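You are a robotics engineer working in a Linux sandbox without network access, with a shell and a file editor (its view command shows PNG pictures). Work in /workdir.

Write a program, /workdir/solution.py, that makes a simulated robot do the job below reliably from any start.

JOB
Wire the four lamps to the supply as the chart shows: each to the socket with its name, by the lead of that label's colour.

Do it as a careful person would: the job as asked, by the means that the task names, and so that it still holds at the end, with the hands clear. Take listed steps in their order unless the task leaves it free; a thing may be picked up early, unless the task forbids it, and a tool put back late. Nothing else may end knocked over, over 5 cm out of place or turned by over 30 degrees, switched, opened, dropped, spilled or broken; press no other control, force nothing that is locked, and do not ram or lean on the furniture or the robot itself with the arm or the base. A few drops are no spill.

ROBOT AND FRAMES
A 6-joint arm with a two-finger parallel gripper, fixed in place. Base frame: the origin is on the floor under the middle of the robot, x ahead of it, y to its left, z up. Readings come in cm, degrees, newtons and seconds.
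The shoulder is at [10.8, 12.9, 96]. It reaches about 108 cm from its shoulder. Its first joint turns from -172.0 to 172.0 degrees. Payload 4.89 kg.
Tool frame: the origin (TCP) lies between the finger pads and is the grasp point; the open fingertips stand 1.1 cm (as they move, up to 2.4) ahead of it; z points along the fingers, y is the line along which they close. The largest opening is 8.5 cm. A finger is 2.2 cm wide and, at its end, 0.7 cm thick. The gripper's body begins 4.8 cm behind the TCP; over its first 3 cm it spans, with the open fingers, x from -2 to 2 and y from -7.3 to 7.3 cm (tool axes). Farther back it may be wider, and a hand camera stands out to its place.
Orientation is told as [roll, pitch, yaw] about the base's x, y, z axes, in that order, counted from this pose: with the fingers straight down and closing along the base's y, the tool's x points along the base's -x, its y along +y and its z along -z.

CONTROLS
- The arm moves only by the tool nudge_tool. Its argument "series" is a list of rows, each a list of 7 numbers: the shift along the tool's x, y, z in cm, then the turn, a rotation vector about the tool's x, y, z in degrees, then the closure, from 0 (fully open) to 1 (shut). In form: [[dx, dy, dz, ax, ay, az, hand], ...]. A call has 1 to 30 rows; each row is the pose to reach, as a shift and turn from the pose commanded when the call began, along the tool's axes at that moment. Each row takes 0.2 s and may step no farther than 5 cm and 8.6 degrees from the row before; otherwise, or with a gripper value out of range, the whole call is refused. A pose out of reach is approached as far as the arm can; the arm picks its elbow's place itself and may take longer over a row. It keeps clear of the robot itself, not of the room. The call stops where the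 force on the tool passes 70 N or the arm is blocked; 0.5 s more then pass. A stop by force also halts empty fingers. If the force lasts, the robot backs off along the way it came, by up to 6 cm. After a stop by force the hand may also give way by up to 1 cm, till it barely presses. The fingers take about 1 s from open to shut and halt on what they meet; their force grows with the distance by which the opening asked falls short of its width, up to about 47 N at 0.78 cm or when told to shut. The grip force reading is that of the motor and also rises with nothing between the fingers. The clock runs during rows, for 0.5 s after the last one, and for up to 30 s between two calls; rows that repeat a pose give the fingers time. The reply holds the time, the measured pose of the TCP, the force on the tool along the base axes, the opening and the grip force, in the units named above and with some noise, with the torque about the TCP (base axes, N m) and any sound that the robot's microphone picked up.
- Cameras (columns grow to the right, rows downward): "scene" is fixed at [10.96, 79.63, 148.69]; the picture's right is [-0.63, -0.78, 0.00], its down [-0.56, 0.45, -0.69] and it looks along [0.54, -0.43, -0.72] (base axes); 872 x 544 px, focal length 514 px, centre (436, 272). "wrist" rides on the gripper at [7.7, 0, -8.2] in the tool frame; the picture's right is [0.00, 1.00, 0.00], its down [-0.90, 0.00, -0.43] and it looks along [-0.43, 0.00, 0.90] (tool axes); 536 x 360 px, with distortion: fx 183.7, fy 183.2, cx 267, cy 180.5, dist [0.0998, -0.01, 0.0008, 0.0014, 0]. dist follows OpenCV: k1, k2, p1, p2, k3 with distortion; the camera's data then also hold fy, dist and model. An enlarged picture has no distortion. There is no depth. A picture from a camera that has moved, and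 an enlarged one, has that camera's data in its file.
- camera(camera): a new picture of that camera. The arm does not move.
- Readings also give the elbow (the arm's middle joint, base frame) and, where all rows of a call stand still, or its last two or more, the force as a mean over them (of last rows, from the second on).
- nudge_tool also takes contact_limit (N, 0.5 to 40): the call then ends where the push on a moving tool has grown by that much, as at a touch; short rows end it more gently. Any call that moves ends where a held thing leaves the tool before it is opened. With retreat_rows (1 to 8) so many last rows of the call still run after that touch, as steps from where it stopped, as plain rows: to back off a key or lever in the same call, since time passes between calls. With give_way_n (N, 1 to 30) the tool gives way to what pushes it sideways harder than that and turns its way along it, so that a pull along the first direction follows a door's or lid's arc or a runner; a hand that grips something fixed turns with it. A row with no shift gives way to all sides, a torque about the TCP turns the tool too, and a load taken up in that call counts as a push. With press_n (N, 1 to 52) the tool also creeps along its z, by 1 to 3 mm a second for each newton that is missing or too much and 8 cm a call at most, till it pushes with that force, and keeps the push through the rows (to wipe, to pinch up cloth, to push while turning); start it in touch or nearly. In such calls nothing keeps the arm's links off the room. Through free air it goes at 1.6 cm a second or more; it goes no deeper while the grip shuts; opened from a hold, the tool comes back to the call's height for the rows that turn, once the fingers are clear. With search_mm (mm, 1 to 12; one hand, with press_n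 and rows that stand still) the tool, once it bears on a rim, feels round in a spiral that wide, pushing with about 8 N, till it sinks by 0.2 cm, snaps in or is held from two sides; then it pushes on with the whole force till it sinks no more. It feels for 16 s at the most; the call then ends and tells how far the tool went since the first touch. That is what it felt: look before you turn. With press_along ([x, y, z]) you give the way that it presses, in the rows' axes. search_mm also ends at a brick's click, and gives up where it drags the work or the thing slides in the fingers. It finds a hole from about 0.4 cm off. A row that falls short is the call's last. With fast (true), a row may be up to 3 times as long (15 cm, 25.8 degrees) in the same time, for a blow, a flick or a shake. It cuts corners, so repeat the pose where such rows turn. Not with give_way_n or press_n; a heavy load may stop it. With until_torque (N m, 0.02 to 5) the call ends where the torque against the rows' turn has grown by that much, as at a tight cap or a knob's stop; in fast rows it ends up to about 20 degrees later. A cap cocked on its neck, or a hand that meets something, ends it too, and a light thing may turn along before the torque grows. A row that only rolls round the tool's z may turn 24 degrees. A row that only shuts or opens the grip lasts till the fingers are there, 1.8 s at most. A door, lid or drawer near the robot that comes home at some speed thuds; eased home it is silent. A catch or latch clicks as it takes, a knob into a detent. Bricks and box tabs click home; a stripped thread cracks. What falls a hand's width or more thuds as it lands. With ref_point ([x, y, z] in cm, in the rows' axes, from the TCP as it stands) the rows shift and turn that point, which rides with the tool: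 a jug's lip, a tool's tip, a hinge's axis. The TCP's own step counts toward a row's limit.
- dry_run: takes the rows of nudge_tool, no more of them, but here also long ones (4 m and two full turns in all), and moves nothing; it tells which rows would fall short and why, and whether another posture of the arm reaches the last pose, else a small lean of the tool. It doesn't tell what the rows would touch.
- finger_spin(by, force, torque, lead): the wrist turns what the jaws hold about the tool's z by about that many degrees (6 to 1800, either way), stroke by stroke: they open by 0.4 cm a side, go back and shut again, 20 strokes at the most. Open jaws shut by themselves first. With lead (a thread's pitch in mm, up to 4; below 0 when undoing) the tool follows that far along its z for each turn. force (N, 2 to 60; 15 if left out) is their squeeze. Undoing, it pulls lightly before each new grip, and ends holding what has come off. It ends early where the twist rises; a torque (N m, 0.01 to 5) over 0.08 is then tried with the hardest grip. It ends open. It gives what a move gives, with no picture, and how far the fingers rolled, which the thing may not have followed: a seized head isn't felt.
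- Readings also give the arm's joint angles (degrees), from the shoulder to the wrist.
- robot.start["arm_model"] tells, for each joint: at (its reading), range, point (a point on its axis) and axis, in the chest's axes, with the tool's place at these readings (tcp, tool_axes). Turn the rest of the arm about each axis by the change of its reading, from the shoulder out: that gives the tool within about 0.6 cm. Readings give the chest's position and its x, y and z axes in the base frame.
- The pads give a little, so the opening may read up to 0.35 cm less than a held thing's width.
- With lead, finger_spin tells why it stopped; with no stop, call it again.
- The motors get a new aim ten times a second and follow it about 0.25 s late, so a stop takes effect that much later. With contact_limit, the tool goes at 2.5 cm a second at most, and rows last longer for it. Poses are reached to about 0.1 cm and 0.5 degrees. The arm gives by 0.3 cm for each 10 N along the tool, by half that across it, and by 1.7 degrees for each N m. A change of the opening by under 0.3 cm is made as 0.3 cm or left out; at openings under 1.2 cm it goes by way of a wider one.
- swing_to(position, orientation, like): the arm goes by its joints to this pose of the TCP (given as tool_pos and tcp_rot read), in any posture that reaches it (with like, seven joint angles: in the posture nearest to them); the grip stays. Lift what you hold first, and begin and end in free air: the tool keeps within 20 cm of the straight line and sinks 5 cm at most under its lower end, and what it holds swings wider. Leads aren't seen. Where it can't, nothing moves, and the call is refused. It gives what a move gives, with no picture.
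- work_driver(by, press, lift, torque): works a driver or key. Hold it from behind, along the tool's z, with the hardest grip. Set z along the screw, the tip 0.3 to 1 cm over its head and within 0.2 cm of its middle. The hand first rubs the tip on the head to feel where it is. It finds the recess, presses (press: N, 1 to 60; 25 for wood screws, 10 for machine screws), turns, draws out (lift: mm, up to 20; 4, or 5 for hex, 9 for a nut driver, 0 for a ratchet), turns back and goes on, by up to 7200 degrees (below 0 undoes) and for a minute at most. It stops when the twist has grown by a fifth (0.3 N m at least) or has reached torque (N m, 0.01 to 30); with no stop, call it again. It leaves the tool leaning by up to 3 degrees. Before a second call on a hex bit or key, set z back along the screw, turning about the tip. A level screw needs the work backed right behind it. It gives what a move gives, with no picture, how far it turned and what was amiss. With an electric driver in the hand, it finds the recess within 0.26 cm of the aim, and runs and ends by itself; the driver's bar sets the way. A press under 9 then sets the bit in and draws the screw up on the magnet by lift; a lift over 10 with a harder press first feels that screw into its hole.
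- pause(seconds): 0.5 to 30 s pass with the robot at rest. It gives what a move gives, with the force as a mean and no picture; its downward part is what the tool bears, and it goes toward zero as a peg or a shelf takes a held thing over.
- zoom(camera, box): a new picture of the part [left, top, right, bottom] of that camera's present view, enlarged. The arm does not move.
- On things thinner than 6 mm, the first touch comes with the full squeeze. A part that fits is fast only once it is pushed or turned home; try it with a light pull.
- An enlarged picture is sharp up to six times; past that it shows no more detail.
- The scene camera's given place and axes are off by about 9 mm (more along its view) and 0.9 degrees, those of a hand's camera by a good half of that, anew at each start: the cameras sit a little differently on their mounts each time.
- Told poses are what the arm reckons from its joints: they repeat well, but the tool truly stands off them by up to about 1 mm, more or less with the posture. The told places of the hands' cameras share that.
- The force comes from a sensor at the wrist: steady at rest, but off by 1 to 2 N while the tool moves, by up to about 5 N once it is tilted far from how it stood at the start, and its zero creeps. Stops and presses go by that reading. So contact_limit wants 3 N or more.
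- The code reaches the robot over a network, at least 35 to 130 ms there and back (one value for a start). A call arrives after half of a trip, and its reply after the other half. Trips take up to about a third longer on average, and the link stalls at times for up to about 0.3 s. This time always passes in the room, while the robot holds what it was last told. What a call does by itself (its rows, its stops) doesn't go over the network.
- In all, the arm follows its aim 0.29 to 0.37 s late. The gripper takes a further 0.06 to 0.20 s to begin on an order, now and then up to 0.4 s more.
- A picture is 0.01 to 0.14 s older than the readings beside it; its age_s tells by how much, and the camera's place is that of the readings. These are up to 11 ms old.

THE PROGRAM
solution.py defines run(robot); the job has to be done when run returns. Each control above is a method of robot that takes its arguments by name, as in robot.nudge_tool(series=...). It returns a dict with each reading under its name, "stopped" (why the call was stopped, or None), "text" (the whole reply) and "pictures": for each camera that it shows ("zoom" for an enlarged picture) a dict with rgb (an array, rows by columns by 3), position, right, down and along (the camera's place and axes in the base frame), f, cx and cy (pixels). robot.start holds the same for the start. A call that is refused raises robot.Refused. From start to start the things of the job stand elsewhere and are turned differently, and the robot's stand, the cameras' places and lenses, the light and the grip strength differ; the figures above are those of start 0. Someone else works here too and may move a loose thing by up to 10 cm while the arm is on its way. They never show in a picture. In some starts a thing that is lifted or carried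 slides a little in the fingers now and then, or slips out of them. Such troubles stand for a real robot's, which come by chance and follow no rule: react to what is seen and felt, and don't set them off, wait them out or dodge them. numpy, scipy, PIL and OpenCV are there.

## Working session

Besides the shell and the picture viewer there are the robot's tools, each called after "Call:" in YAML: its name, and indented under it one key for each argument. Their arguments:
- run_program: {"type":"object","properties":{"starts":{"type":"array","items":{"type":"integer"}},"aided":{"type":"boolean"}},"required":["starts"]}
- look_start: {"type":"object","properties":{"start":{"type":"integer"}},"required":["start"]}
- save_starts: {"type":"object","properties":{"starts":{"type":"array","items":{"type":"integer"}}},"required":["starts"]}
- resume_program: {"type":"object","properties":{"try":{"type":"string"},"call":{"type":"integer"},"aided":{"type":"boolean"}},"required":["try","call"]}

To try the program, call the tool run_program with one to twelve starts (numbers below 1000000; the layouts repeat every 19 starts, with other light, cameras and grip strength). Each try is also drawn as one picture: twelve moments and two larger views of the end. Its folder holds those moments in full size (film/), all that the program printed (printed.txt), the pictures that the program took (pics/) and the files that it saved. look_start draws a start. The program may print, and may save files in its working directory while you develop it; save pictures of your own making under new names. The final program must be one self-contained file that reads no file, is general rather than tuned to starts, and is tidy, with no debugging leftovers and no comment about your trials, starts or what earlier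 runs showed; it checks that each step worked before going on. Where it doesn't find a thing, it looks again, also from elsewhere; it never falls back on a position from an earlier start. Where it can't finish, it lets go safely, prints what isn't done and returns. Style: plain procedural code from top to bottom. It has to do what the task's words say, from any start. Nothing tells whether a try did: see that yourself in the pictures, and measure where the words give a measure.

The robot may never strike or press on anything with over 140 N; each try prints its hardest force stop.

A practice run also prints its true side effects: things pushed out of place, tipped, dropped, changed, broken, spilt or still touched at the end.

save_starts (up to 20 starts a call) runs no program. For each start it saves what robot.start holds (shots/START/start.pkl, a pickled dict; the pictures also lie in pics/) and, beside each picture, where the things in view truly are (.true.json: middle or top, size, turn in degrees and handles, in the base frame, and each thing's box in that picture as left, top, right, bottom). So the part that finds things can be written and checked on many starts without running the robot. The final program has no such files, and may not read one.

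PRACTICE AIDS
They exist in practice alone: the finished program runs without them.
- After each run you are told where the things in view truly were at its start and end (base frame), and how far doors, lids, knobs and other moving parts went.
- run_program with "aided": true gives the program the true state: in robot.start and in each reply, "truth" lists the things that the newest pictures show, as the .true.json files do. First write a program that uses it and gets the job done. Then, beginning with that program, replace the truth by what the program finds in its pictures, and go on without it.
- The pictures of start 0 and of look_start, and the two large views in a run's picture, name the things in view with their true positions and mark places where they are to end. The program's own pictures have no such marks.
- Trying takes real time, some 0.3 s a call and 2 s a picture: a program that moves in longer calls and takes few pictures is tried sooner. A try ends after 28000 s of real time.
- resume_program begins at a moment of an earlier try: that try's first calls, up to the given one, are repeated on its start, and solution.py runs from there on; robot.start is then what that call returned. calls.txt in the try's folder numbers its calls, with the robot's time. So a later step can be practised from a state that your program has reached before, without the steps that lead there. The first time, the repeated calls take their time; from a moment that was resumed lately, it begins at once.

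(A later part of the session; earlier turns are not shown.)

```bash
cd /workdir && cat src/e_find.py src/f_plan.py
```

```text
# ---------------------------------------------------------------- finding the strips and the plugs

def adopt_strips(strips):
    supply = strips["supply"]
    world.update(strips=strips, board=turned(UP * supply["yaw"]), bench=supply["middle"][2] - STRIPS["supply"]["height"],
                 origin=strip_point(supply, 0.0, STRIPS["supply"]["reach"], -STRIPS["supply"]["height"]))


def on_board(u, v, height=0.0):
    """A point told from the bench under the middle of the supply's sockets."""
    return world["origin"] + np.stack(np.broadcast_arrays(u, v, height), -1) @ world["board"].T


def in_board(points):
    return (points - world["origin"]) @ world["board"]


def facing_robot():
    return world["strips"]["supply"]["yaw"] - 90


def all_labels():
    return np.vstack([label_corners(name, strip, colour) for name, strip in world["strips"].items() for colour in HUES])


def rough_strips(robot):
    """Guesses at the strips, from parts of the scene picture and then from the hand camera's sweep."""
    size = np.array(robot.start["pictures"]["scene"]["rgb"].shape[1::-1])
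    for x, y in [(0.5, 0.5), (0.5, 0.65), (0.5, 0.35), *product((0.3, 0.7), (0.25, 0.5, 0.75))]:
        yield find_strips(enlarged(robot, "scene", [*size * [x - 0.25, y - 0.25], *size * [x + 0.25, y + 0.25]]))
    height = robot.start["tool_pos"][2] + 8
    for bearing in (30, 0, 60, -30, -60):
        place = np.r_[world["shoulder"][:2], height] + 55 * heading(bearing)
        follow(robot, [raised(tool(), height), (place, tool_axes(bearing + 180, 10))])
        yield find_strips(look(robot, tool()[0] + 15 * CORNERS * [1, 1, 0] - 25 * UP))


def find_board(robot):
    """Find both strips, look at them from several sides, and fit them and the camera's mount."""
    for strips in rough_strips(robot):
        if strips is None:
            continue
        adopt_strips(strips)
        poses = [looking_at(on_board(0, 11, 3), 34, facing_robot(), slant) for slant in (20, 10, 0, -10, -20)]
        above = raised(next((pose for pose in poses if reachable(*pose, 1.0)), poses[-1]), robot.start["tool_pos"][2])
        if not follow(robot, [raised(tool(), above[0][2]), above]):
            continue
        strips = find_strips(look(robot, on_board(np.array([-24, 24]), np.array([-9, 16]), 4)))
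        if strips is None:
            continue
        adopt_strips(strips)
        views = []
        for turn, slant, distance in ((0, 25, 30), (75, 0, 27), (0, -12, 27), (-75, 0, 27), (0, 38, 25)):
            pose = looking_at(on_board(0, 5, 4), distance, facing_robot() + turn, slant)
            if reachable(*pose) and follow(robot, [pose], holds=3):
                views.append(look(robot, all_labels().mean(0) + 1.2 * (all_labels() - all_labels().mean(0)), False))
        if len(views) > 3 and calibrate(views) < 0.5:
            adopt_strips(world["strips"])
            return True
        world["mount"] = np.zeros(6)
    return False


def survey(robot, colour, attempt):
    """Look over the bench. Gives the places of that colour's loose plugs, and notes where cords lie."""
    u, v = np.meshgrid(np.arange(-60, 60, 0.125), np.arange(-18, 30, 0.125))
    grid = on_board(u, v, BODY[1])
    over = (0, -20, 20)[attempt % 3]
    for back in range(0, 30, 3):
        pose = camera_at(on_board(over, -2 - back, 45), facing_robot(), 5 - back)
        if reachable(*pose, 0.5):
            break
    travel(robot, pose)
    wanted, coloured = np.zeros(u.shape, np.uint8), np.zeros(u.shape, np.uint8)
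    for left, right in ((-60, over), (over, 60)):
        view = look(robot, on_board(np.array([left - 2, right + 2] * 2), np.array([-16, -16, 22, 22])))
        pixels, half = project(view, grid).astype(np.float32), (u >= left) & (u < right)
        for chart, mask in ((wanted, loose_mask(view, colour)), (coloured, layer(view, "any") > 0.25)):
            chart[half] = cv2.remap(mask.astype(np.float32), pixels, None, cv2.INTER_LINEAR)[half] > 0.5
    world["lying"] = grid[::4, ::4][(cv2.dilate(coloured & ~wanted, disc(3)) > 0)[::4, ::4]]
    spots = [middle for middle, hull in body_patches(wanted, coloured, 8, 1.15 if attempt < 3 else 0.85)
             if cv2.contourArea(hull.astype(np.float32)) < 16 * 64]
    places = [on_board(u[0, 0] + x / 8, v[0, 0] + y / 8, BODY[1]) for x, y in spots]
    return sorted(places, key=lambda place: np.linalg.norm((in_board(place) - [0, -6, 0]) * [1, 1.3, 0]))


def study(robot, colour, near):
    """Look at a plug from three sides; gives its pose or None."""
    poses = [viewpoint(near, ahead, aside) for ahead, aside in ((4, -16), (-18, 0), (4, 16))]
    poses = [pose for pose in poses if pose is not None]
    if poses and np.linalg.norm(poses[-1][0] - tool()[0]) < np.linalg.norm(poses[0][0] - tool()[0]):
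        poses.reverse()
    views = [look(robot, near + CORNERS * [4.5, 4.5, 2] + UP) for pose in poses if travel(robot, pose)]
    return plug_in(views, colour, near) if len(views) > 1 else None


# ---------------------------------------------------------------- choosing grasps and places

def seated_pose(name, colour, way=1):
    along = way * heading(world["strips"][name]["yaw"])
    return socket_of(name, colour) + BODY[2] * UP, np.column_stack([along, np.cross(-UP, along), -UP])


def anchor_of(colour):
    """The socket in which one end of that lead is seated, or None."""
    return next((socket_of(name, colour) for name in STRIPS if (name, colour) in world["seated"]), None)


def way_in(name, colour, held, tail):
    """Which way round a plug, held so in the tool, can go into its socket; None if neither.
    The camera has to see the label, and is best kept away from tail, where the cord runs to."""
    ways = []
    for way in (1, -1):
        at, axes = compose(seated_pose(name, colour, way), inverse(held))
        camera_side = unit(axes @ EYE * [1, 1, 0])
        if camera_side @ world["board"][:, 1] < 0.5 and reachable(at + np.outer([0, 6], UP), np.array([axes] * 2)).all():
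            room, height = clearances(at + 0.45 * UP, axes, 2 * BODY[0])
            if room > 0.2 and height > 1:
                ways.append((camera_side @ (tail - at), way))
    return min(ways)[1] if ways else None


def hand_on(middle, nose, top, half_height, slant):
    """Tool poses that take plugs from their top side, the fingers slanted toward the nose and the pads
    ending short of the body's front."""
    sin, cos = np.sin(np.radians(slant))[..., None], np.cos(np.radians(slant))[..., None]
    x, z = nose * cos + top * sin, nose * sin - top * cos
    tip = middle + nose * (BODY[2] - 0.3 - PAD * cos) + top * (PAD * np.abs(sin) - half_height - 0.3)
    return tip - TIP * z, np.stack([x, np.cross(z, x), z], -1)


def grasps(plug, slants, flips):
    """The grasps of a plug that the arm reaches and that have room, the best first."""
    side, sign, yaw, roll, slant, flip, play = np.array(list(product(
        (0, 1), (1, -1), (0, -12, 12), (0, -15, 15, -30, 30), slants, flips, (1.6, 0.7)))).T
    side = side.astype(int)
    own_top = sign[:, None] * np.eye(3)[1 - side]
    settled = plug[1] @ turned(yaw[:, None] * own_top) @ turned(np.outer(roll, UP))
    top = np.einsum("nij,nj->ni", settled, own_top)
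    at, axes = hand_on(plug[0], settled[..., 2], top, BODY[1 - side, None], slant)
    axes[..., :2] *= flip[:, None, None]
    low = np.clip(placed(plug, np.vstack([CORNERS * BODY, PLUG_TIP + CORNERS * NOSE * [1, 1, 0]]))[:, 2].min()
                  - world["bench"], -0.15, 0.05)
    cost = (np.abs(yaw) / 10 + np.abs(roll) / 14 + np.abs(slant - slants[0]) / 12 + 0.5 * side
            + 1.2 * (flip < 0) + 1.0 * (play < 1))
    found = []
    for width, spare in product(2 * BODY[:2], (1.6, 0.7)):
        pick = np.flatnonzero((2 * BODY[side] == width) & (play == spare) & reachable(at + 3.5 * UP, axes))
        if spare < 1:
            pick = pick[np.abs(yaw[pick]) + np.abs(roll[pick]) < 16]
        lift = np.maximum(low + 0.13 - clearances(at[pick], axes[pick], width + spare)[1], 0)
        lift /= np.maximum(top[pick, 2], 0.05)
        there = at[pick] + lift[:, None] * top[pick]
        room = np.min([clearances(there + rise * UP, axes[pick], width + spare)[0] for rise in (0, 1.5, 3.5)], 0)
        for i, place, up, free in zip(pick, there, lift, room):
            if up < 0.8 and free > 0.08:
                pose = place, axes[i]
                found.append({"cost": cost[i] + 4 * max(up - 0.45, 0) + 3 * max(0.6 - free, 0), "tool": pose,
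                              "held": compose(inverse(pose), (plug[0], settled[i])), "top": own_top[i],
                              "width": width, "opening": width + spare})
    return sorted(found, key=lambda grasp: grasp["cost"])


def choose_grasp(name, colour, plug, failed):
    """The best grasp unlike those that failed: one fit to plug in with, else one to move the plug with."""
    def fresh(grasp):
        return all(np.linalg.norm(grasp["tool"][0] - at) > 1.5 or turn_between(grasp["tool"][1], axes) > 10
                   for at, axes in failed)

    for grasp in grasps(plug, SLANTS[name], (1,))[:60]:
        if grasp["cost"] < 4 and fresh(grasp) and way_in(name, colour, grasp["held"], plug[0]):
            return {**grasp, "fit": True}
    return next(({**grasp, "fit": False} for grasp in grasps(plug, (10, -10, -25, 30, 50), (1, -1)) if fresh(grasp)),
                None)


def resting_place(name, colour, grasp, tried):
    """The tool pose that lays a held plug on free bench, where it can be taken with slanted fingers."""
    plug, anchor = compose(tool(), grasp["held"]), anchor_of(colour)
    u, v, turn = np.array(list(product(np.arange(-39, 40, 1.5), np.arange(-11, 6, 2.0), range(-120, 121, 15)))).T
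    own = np.column_stack([np.cross(grasp["top"], UP), grasp["top"], UP])
    half_height = abs(grasp["top"] @ BODY)
    middle, nose = on_board(u, v, half_height), heading(facing_robot() + turn)
    source = plug[0] - 15 * plug[1][:, 2] if anchor is None else anchor
    pull = (middle - source) * [1, 1, 0]
    cost = angle_between(nose, pull) / 25 + np.linalg.norm(middle - plug[0], axis=1) / 12 + np.maximum(-9 - v, 0) / 4
    if anchor is not None:
        distance = np.linalg.norm(pull, axis=1)
        cost += np.maximum(25 - distance, 0) / 4 + np.maximum(distance - 29, 0) / 3 + 99 * (distance > 0.77 * CORD)
    for place in tried:
        cost += 2 * (np.linalg.norm(middle - place, axis=1) < 4)
    if len(world["lying"]):
        cost += np.maximum(4 - cKDTree(world["lying"]).query(middle)[0], 0)
    axes = np.stack([np.cross(UP, nose), np.broadcast_to(UP, nose.shape), nose], -1) @ own.T @ grasp["held"][1].T
    at = middle - axes @ grasp["held"][0]
    good = np.flatnonzero(reachable(at + 3 * UP, axes) & (room_at(middle) > 3.5) & (cost < 50))
    good = good[np.argsort(cost[good])[:1500]]
    room, height = clearances(at[good], axes[good], 3.4)
    at[good] += np.outer(np.maximum(0.1 - clearances(at[good], axes[good], 2.0)[1], 0), UP)
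    good, choices = good[(room > 1.0) & (height > -1.0)], []
    for extra, slant in ((0, SLANTS[name][0]), (1.2, SLANTS[name][-1])):
        fit = good
        for off in (-10, 10):
            place, frame = hand_on(middle[fit] - 1.2 * nose[fit] + 0.45 * UP, nose[fit] @ turned(UP * off), UP,
                                   half_height, np.full(len(fit), slant))
            room, height = clearances(place, frame, 3.4)
            fit = fit[reachable(place + 3.5 * UP, frame, 1.0) & (room > 0.7) & (height > -0.5)]
        choices += [(cost[i] + extra, i) for i in fit[:1]]
    return (at[min(choices)[1]], axes[min(choices)[1]]) if choices else None
```

```bash
cd /workdir && cat src/g_work.py dev/hooks.py dev/build.py dev/sub.py dev/load.py
```

```text
# ---------------------------------------------------------------- handling a plug

def around(plug, size=2.9):
    return plug[0] + size * np.vstack([np.eye(3), -np.eye(3)])


def holding():
    return world["opening"] == 0 and 2 * BODY[1] - 0.25 < world["reply"]["grip_width"] < 2.5


def note_faces(grasp):
    """Note by which faces the jaws hold the plug, which may have rolled. False if they hold it by its edges."""
    width, other = world["reply"]["grip_width"] + 0.04, 2 * (BODY[0] + BODY[1]) - grasp["width"]
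    if abs(width - other) < 0.14:
        quarter = turned(90 * UP).round()
        grasp.update(width=other, held=(grasp["held"][0], grasp["held"][1] @ quarter), top=grasp["top"] @ quarter)
    return abs(width - grasp["width"]) < 0.14


def let_go(robot, opening):
    """Open the jaws and draw the hand out backward."""
    set_jaws(robot, opening)
    here = tool()
    follow(robot, [raised(shifted(here, 6 * unit(UP - here[1][:, 2])), 0)], 2.0, contact_limit=6)


def take(robot, colour, plug, grasp):
    """Close the jaws on the plug, following it if it gives way. False if they don't get it."""
    goal, world["opening"] = grasp["tool"], grasp["opening"]
    if not travel(robot, shifted(goal, 3.5 * UP)):
        return False
    for height in (3.5, 0):
        tip = 2 if abs(plug[1][2, 2]) < 0.1 else 8
        now, borne = fit_plug([look(robot, around(plug, 3.4))], colour, plug, (0.6, 0.6, 0.04 * tip, tip / 2, tip / 2, 12),
                              reaches=(0.6, 0.4, 0.2, 0.1, 0.06))
        if likeness(borne) < 0.5:
            if height:
                return False
            break
        moved = compose(now, compose(inverse(plug), goal))
        moved = shifted(moved, UP * max(clearances(*goal, 2)[1].clip(max=0.13) - clearances(*moved, 2)[1], 0))
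        if not height and np.linalg.norm(moved[0] - goal[0]) < 0.15:
            break
        if clearances(*moved, grasp["opening"])[0] < 0 or not reachable(*moved, -0.8):
            return False
        goal, plug = moved, now
        if not follow(robot, [shifted(goal, 0.6 * height * UP), goal], 0.5, contact_limit=8):
            if tool()[0][2] > goal[0][2] + 0.6:
                return False
    set_jaws(robot, 0)
    return holding()


def carry(robot, grasp, goal, height, via=()):
    """Take the held plug to a tool pose, by a higher way if something holds it back."""
    load = [np.r_[placed(grasp["held"], UP * along), 1.0] for along in (0, 1.4)]
    return any(holding() and travel(robot, goal, height + extra, load, via) for extra in (0, 6, 12))


def put_down(robot, name, colour, grasp, tried):
    """Lay the held plug where it is better to take, or else where it was. Gives the place."""
    for goal in (resting_place(name, colour, grasp, tried), grasp["tool"]):
        if goal is not None and carry(robot, grasp, shifted(goal, 1.5 * UP), 6):
            follow(robot, [goal], 0.4, contact_limit=5)
            break
    place = compose(tool(), grasp["held"])[0]
    let_go(robot, max(grasp["width"], world["reply"]["grip_width"]) + 1.6)
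    return place


def line_up(robot, plug, held, back):
    """Bring the held plug's tip to its place in that pose. The joints stick in small moves, so a miss is
    made good by backing off that far, with a little twist, and coming in afresh."""
    follow(robot, [compose(plug, inverse(held))], 1.0, holds=2)
    for share in (0.5, 0.8, 0.5, 0.4, 0.3, 0.3):
        miss = placed(compose(tool(), held), PLUG_TIP) - placed(plug, PLUG_TIP)
        if np.linalg.norm(miss[:2]) < 0.04:
            break
        send(robot, [np.r_[(k * back - share * miss) @ tool()[1], [2 * k] * 3] for k in (1, 1, 0, 0, 0)])


def press(robot, seat, held):
    """Push the plug down, giving way sideways, till it snaps, bears on the rim or takes the full force.
    Ends with the push eased off. Gives whether it snapped, and how far it stands over its seat."""
    step(robot, np.zeros(3), 1)
    rest, aim, world["heard"] = force(), tool()[0], ""
    shift = -UP * max(compose(tool(), held)[0][2] - seat[0][2] - 0.75, 0.25)
    for _ in range(16):
        step(robot, shift)
        aim, felt = aim + shift, force() - rest
        proud = compose(tool(), held)[0][2] - seat[0][2]
        if "snap" in world["heard"] or felt[2] > (8 if proud > 0.75 else 20 if proud > 0.65 else 50) or proud < -0.4:
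            break
        shift = np.r_[np.clip(0.012 * felt[:2], -0.08, 0.08), -0.3 if felt[2] < 15 else -0.45]
    snapped = "snap" in world["heard"]
    step(robot, (tool()[0] - aim) * [0.3, 0.3, 1] - 0.03 * UP, 1)
    return snapped, proud


def check_hold(robot, colour, grasp):
    """Look at the held plug and note how it lies in the hand. Gives the picture, or None if it isn't seen there."""
    if not (holding() and note_faces(grasp)):
        return None
    view = look(robot, placed(compose(tool(), grasp["held"]), CORNERS * [1.0, 0.4, 3.0]))
    held, borne = pose_in_hand(view, colour, grasp["held"])
    if borne < 1.7:
        return None
    grasp["held"] = held
    return view


def take_aim(robot, name, colour, grasp, seat, aside):
    """Set the plug's tip down beside its socket. One picture then shows both on the same level, which tells how
    far off the tip is. Corrects the hold, and gives the seat as seen."""
    follow(robot, [compose(shifted(seat, aside + 1.3 * UP), inverse(grasp["held"]))], 1.0)
    step(robot, np.zeros(3), 1)
    rest, aim = force(), tool()[0]
    for drop in (0.4, 0.13, 0.13, 0.13):
        step(robot, -drop * UP)
        aim, touching = aim - drop * UP, force()[2] - rest[2] > 2.5
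        if touching:
            break
    view = check_hold(robot, colour, grasp)
    if view:
        plug = compose(view["tool"], grasp["held"])
        edge = placed(plug, held_edges(grasp["held"], colour)["tip"][0].mean(0) + ROUND[1] * UP)
        sunk, sight = seat[0][2] - BODY[2] - placed(plug, PLUG_TIP)[2], edge - view["at"]
        if touching and abs(sunk) < 0.25:
            grasp["held"] = compose(inverse(view["tool"]), shifted(plug, sight * sunk / sight[2]))
        seat = socket_seen(view, name, colour) + BODY[2] * UP, seat[1]
    step(robot, (tool()[0][2] - aim[2] + 0.5) * UP, 0)
    return seat


def gate(name, colour, pose):
    """For a pose at a socket, that pose in front of the supply from which the hand comes in between the cords.
    None for the inner lamps, which are reached from above."""
    u, v, _ = in_board(socket_of(name, colour))
    if name == "lamp" and abs(u) < STRIPS["lamp"]["pitch"]:
        return None
    return shifted(pose, world["board"] @ [4 * np.sign(u) * (name == "lamp"), -7 - v, 0])


def bring_over(robot, name, colour, grasp, seat):
    """Carry the held plug over its socket, passing in front of the supply so that the cord stays off the camera."""
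    here, over = tool(), compose(shifted(seat, 3.5 * UP), inverse(grasp["held"]))
    entry = gate(name, colour, over)
    if entry is None:
        return carry(robot, grasp, over, 26 if any(key == "supply" for key, _ in world["seated"]) else 14)
    swing = azimuth(here[1][:, 1]) - azimuth(over[1][:, 1])
    front = on_board(np.clip(in_board(here[0])[0], -18, 18), -8, 0), turned(UP * swing) @ over[1]
    return carry(robot, grasp, over, 11 if name == "supply" else 14, [front, entry])


def come_clear(robot, name, colour):
    """Draw the empty hand back and up till no cord can hang on it. If one does, turn the camera to the middle
    of the board and back away from under the cord."""
    here, top = tool(), world["bench"] + 30
    out = gate(name, colour, here) or here
    if follow(robot, [out, raised(out, top)], contact_limit=4):
        return
    outward_side = np.sign(in_board(here[0])[0])
    for side, limit in ((outward_side, 4), (-outward_side, 4), (outward_side, 20)):
        axes = tool_axes(facing_robot() - 90 * side, -30)
        follow(robot, [(on_board(in_board(here[0])[0], 4, 17), axes)], contact_limit=8)
        out = raised((on_board(24 * side, 4, 17), axes), 0)
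        if follow(robot, [out, raised(out, top)], contact_limit=limit):
            return


def plug_in_socket(robot, name, colour, grasp):
    """Carry the held plug over its socket and push it home. False if it is still in the hand, or lost."""
    tail = grasp["tool"][0] if anchor_of(colour) is None else anchor_of(colour)
    way = way_in(name, colour, grasp["held"], tail)
    if way is None or not bring_over(robot, name, colour, grasp, seated_pose(name, colour, way)):
        return False
    seat, width, side = seated_pose(name, colour, way), grasp["width"], unit(tool()[1][:, 1] * [1, 1, 0])
    side = side * np.sign(side @ world["board"] @ [0.5 * np.sign(in_board(seat[0])[0]), -1, 0])
    aside = (width / 2 + 0.65) * side
    for along, across in SEARCH:
        follow(robot, [compose(shifted(seat, aside + 1.9 * UP), inverse(grasp["held"]))], 1.0, holds=2)
        check_hold(robot, colour, grasp)
        if not holding() or grasp["width"] != width or way_in(name, colour, grasp["held"], tail) != way:
            break
        seat = take_aim(robot, name, colour, grasp, seat, aside)
        offered = shifted(seat, along * np.cross(side, UP) + across * side + 1.35 * UP)
        line_up(robot, offered, grasp["held"], 1.2 * (side + unit(tool()[1] @ EYE * [1, 1, 0]) + UP))
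        snapped, proud = press(robot, seat, grasp["held"])
        if not snapped and proud < 0.65:
            set_jaws(robot, grasp["width"] + 0.5)
            step(robot, 0.4 * UP, 0)
            set_jaws(robot, 0)
            grasp["held"] = compose(inverse(tool()), shifted(seat, proud * UP))
            snapped, proud = press(robot, seat, grasp["held"])
        if snapped or proud < 0.2:
            world["seated"].add((name, colour))
            let_go(robot, grasp["width"] + 1.4)
            come_clear(robot, name, colour)
            return True
        step(robot, (1.6 - proud) * UP, 0)
    follow(robot, [shifted(tool(), 5 * UP)], 1.5, contact_limit=12)
    return False


# ---------------------------------------------------------------- the job

def seat_under(colour, plug):
    """The strip in whose socket a plug in that pose sits home, or None."""
    for name in STRIPS:
        off = plug[0] - seated_pose(name, colour)[0]
        if np.linalg.norm(off[:2]) < 0.35 and off[2] < 0.25 and plug[1][2, 2] < -0.98:
            return name
    return None


def inspect(robot):
    """Look at the seated plugs, from up to three sides, and strike off those that are not seen to be home."""
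    doubted, world["popped"], world["heard"] = set(world["seated"]), False, ""
    for turn in (0, 35, -35):
        pose = looking_at(on_board(0, 12.5, 5), 40, facing_robot() + turn, -20)
        if doubted and reachable(*pose) and travel(robot, pose):
            for name, colour in sorted(doubted):
                seat = seated_pose(name, colour)
                plug, borne = fit_plug([look(robot, around(seat, 3.5))], colour, seat, (0.1, 0.1, 0.4, 1, 1, 1),
                                       reaches=(0.4, 0.2, 0.1, 0.06))
                if borne["body"] > 0.5 and seat_under(colour, plug):
                    doubted.remove((name, colour))
    world["seated"] -= doubted


def connect(robot, name, colour):
    """Get a loose plug of that colour into that socket, in several attempts."""
    near, failed, tried, misses = None, [], [], 0
    for _ in range(10):
        places, near, grasp = survey(robot, colour, misses) if near is None else [near], None, None
        for place in places[:4]:
            plug = study(robot, colour, place)
            if plug and seat_under(colour, plug):
                world["seated"].add((seat_under(colour, plug), colour))
            elif plug:
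                grasp = choose_grasp(name, colour, plug, failed)
            if (name, colour) in world["seated"]:
                return
            if grasp:
                break
        if not grasp:
            misses += 1
            continue
        if not take(robot, colour, plug, grasp):
            failed.append(grasp["tool"])
            let_go(robot, grasp["opening"])
            near = plug[0]
            continue
        follow(robot, [raised(shifted(tool(), 2.5 * UP), 0)], 1.5)
        if note_faces(grasp) and grasp["fit"] and check_hold(robot, colour, grasp):
            if plug_in_socket(robot, name, colour, grasp):
                return
        if holding():
            near = put_down(robot, name, colour, grasp, tried)
            tried.append(near)
        else:
            let_go(robot, grasp["opening"])


def open_sockets():
    """The sockets still to fill. The hand reaches the inner lamps over the supply, so they come first;
    the outer lamps are reached round the supply's ends."""
    order = world["strips"]["lamp"]["order"]
    inner, outer = (order[2], order[1]), (order[0], order[3])
    sockets = [*product(("lamp", "supply"), inner), *((name, colour) for colour in outer for name in ("supply", "lamp"))]
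    return [socket for socket in sockets if socket not in world["seated"]]


def wire_up(robot):
    """Fill every socket, look over the work, and go over what has come loose."""
    tries = {}
    while True:
        waiting = [socket for socket in open_sockets() if tries.get(socket, 0) < 3]
        if not waiting:
            return
        socket = min(waiting, key=lambda socket: tries.get(socket, 0) > 1)
        tries[socket] = tries.get(socket, 0) + 1
        connect(robot, *socket)
        if world["popped"] or len(waiting) == 1:
            inspect(robot)


def run(robot):
    world.update(reply=robot.start, offset=np.zeros(3), mount=np.zeros(6), opening=STROKE, heard="", popped=False,
                 seated=set(), lens=view_of(robot.start["pictures"]["wrist"]),
                 shoulder=np.add(robot.start["chest position"], robot.start["arm_model"]["point"][0]))
    try:
        if find_board(robot):
            wire_up(robot)
        else:
            print("The supply and the lamps were not found.")
    except robot.Refused as refusal:
        print(f"The robot refused a call: {refusal}")
        let_go(robot, 3.5)
    for colour, name in product(HUES, STRIPS):
        if (name, colour) not in world["seated"]:
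            print(f"Not done: the {colour} lead is not in its {name} socket.")


# ================= development only =================
import pickle as _pk, time as _tm
np.set_printoptions(precision=2, suppress=True, linewidth=200)
_D = {'calls': 0, 'n': 0, 'depth': 0, 'truth': None}
class _Proxy:
    def __init__(s, r): s._r = r; s.start = r.start; s.Refused = r.Refused
    def __getattr__(s, k):
        f = getattr(s._r, k)
        def g(**kw):
            r = f(**kw); _D['calls'] += 1
            if r.get('truth') is not None: _D['truth'] = r['truth']
            if r.get('stopped') or r.get('heard'): _say('  !', k, r.get('stopped'), r.get('heard'), 'F', r.get('contact_force'), 'w', r.get('grip_width'), 'at', _uv(np.array(r['tool_pos'])) if 'origin' in world else '')
            return r
        return g
_let_go = let_go
def let_go(robot, opening):
    _let_go(robot, opening)
    robot.zoom(camera='scene', box=_box(robot))
def _box(robot):
    c = project(view_of(robot.start['pictures']['scene']), on_board(0, 4, 10)); c = np.clip(c, [200, 125], [671, 418])
    return [float(x) for x in (c[0] - 200, c[1] - 125, c[0] + 200, c[1] + 125)]
def _say(*a): print(f"[{_D['calls']:4d} {world.get('reply', {}).get('t', 0):6.1f}]", *a)
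def _uv(p): return ((p - world['origin']) @ world['board']).round(2)
def _plug(p):
    n = p[1][:, 2] @ world['board']
    return f"{_uv(p[0])} head {(azimuth(n) + 270) % 360 - 180:.0f} down {-np.degrees(np.arcsin(n[2])):.0f} roll {np.degrees(np.arctan2(abs(p[1][2, 0]), abs(p[1][2, 1]))):.0f}"
def _held(h):
    n = h[1][:, 2]; a = np.degrees(np.arctan2(n[2], n[0]))
    gap = BODY[2] - max((np.array([s * PAD, 0, TIP]) - h[0]) @ n for s in (1, -1))
    return f"{h[0].round(3)} a {a:.1f} yaw {np.degrees(np.arcsin(n[1])):.1f} gap {gap:.2f}"
def _strip(a):
    if isinstance(a, dict) and 'rgb' in a: return {k: v for k, v in a.items() if k not in ('rgb', 'maps')}
    if isinstance(a, (list, tuple)): return type(a)(_strip(b) for b in a)
    return None if isinstance(a, _Proxy) else a
def _state(): return {k: (_strip(v) if k != 'reply' else {a: b for a, b in v.items() if a != 'pictures'}) for k, v in world.items()}
def _wrap(name, after=None, save=False, before=None):
    f = globals()[name]
    def g(*a):
        if before: _say(name, before(*a))
        blob = _pk.dumps((_strip(a), _state())) if save else None
        t = _tm.process_time(); r = f(*a); t = _tm.process_time() - t
        if save:
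            with open(f"d{_D['calls']:04d}_{name}.pkl", 'wb') as o: o.write(blob)
        if after: _say(name, '->', after(r, *a), f'({t:.1f}s)' if t > 1 else '')
        return r
    globals()[name] = g
_enlarged = enlarged
def enlarged(robot, camera, box):
    v = _enlarged(robot, camera, box); v['id'] = _D['calls']; return v
def _truth(colour, p):
    T = [t for t in (_D['truth'] or []) if t['name'] == colour + ' plug']
    if not T: return ''
    t = min(T, key=lambda t: np.linalg.norm(t['centre'] - p[0]))
    return f" | err {(p[0] - t['centre']) @ world['board']} tilt {t.get('tilt')}"
_fit = fit_plug
def fit_plug(views, colour, plug, *a, **k):
    r = _fit(views, colour, plug, *a, **k)
    _D['fit'] = r[1]
    if len(views) == 1:
        _say('    fit', views[0].get('id'), 'moved', (r[0][0] - plug[0]) @ world['board'], f"{turn_between(r[0][1], plug[1]):.1f}deg", np.array(list(r[1].values())), _truth(colour, r[0]))
        with open(f"d{_D['calls']:04d}_fit.pkl", 'wb') as o: _pk.dump((_strip((views, colour, plug, a, k, r)), _state()), o)
    return r
_step = step
def step(robot, shift, holds=2):
    r = _step(robot, shift, holds)
    _say('      step', shift @ world['board'], 'at', _uv(tool()[0]), 'F', force() @ world['board'], r['grip_width']); return r
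_wrap('calibrate', lambda r, *a: f"{r:.2f} {world['mount']} {[(s['middle'], round(s['yaw'], 2)) for s in world['strips'].values()]}", True)
_wrap('survey', lambda r, *a: [_uv(p)[:2].round(1).tolist() for p in r])
_wrap('plug_in', lambda r, v, c, n: r and _plug(r) + _truth(c, r), True)
_wrap('choose_grasp', lambda r, *a: r and f"fit {r['fit']} cost {r['cost']:.1f} w {r['width']} open {r['opening']:.1f} held {_held(r['held'])}", True)
_wrap('take', lambda r, *a: f"{r} width {world['reply']['grip_width']}")
_wrap('pose_in_hand', lambda r, v, c, h: f"{_held(r[0])} borne {r[1]:.1f} est tilt {angle_between(compose(v['tool'], r[0])[1][:, 2], -UP):.1f}" + _truth(c, compose(v['tool'], r[0])), True)
_wrap('resting_place', lambda r, n, c, g, *a: r and _plug(compose(r, g['held'])), True)
_wrap('socket_seen', lambda r, v, n, c: (r - socket_of(n, c)) @ world['board'], True)
_wrap('take_aim', lambda r, _, n, c, g, *a: _held(g['held']) + f" tip {(placed(g['held'], PLUG_TIP)).round(3)}")
_wrap('bring_over', lambda r, *a: f"{r} at {_uv(tool()[0])}")
_wrap('come_clear', lambda r, *a: f"at {_uv(tool()[0])}")
_wrap('inspect', lambda r, *a: f"open {open_sockets()}", True)
_wrap('line_up', lambda r, _, p, h, n: f"err {(placed(compose(tool(), h), 2.3 * UP) - placed(p, 2.3 * UP)) @ world['board']} {turn_between(compose(tool(), h)[1], p[1]):.1f}")
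_wrap('press', lambda r, *a: f"{r[0]} {r[1]:.2f}")
_wrap('connect', lambda r, _, n, c: f"======= {n} {c} {(n, c) in world['seated']}", True, lambda _, n, c: f"======= {n} {c}")
_run = run
def run(robot):
    _run(_Proxy(robot))
import glob, sys
s=''.join(open(f).read() for f in sorted(glob.glob('/workdir/src/*.py')))
if 'final' not in sys.argv:
    s+=open('/workdir/dev/hooks.py').read()
    for f in sys.argv[1:]: s+=open(f).read()
compile(s,'s','exec'); open('/workdir/solution.py','w').write(s); print(len(s.splitlines()),'lines')
def sub(path, old, new):
    s=open(path).read()
    assert s.count(old)==1, (path, old, s.count(old))
    open(path,'w').write(s.replace(old,new))
def cut(path, first, before, new):
    s=open(path).read(); i=s.index(first); j=s.index(before,i+1) if before else len(s)
    open(path,'w').write(s[:i]+new+s[j:])
A,B,C,D,E,F,G=('/workdir/src/%s.py'%n for n in ('a_base','b_strips','c_plugs','d_arm','e_find','f_plan','g_work'))
H='/workdir/dev/hooks.py'
import glob, pickle, json, sys, time
sys.path.insert(0,'/workdir/dev')
from grid import grid
exec(compile(''.join(open(f).read() for f in sorted(glob.glob('/workdir/src/*.py'))),'sol','exec'))
np.set_printoptions(precision=2,suppress=True,linewidth=200)
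```

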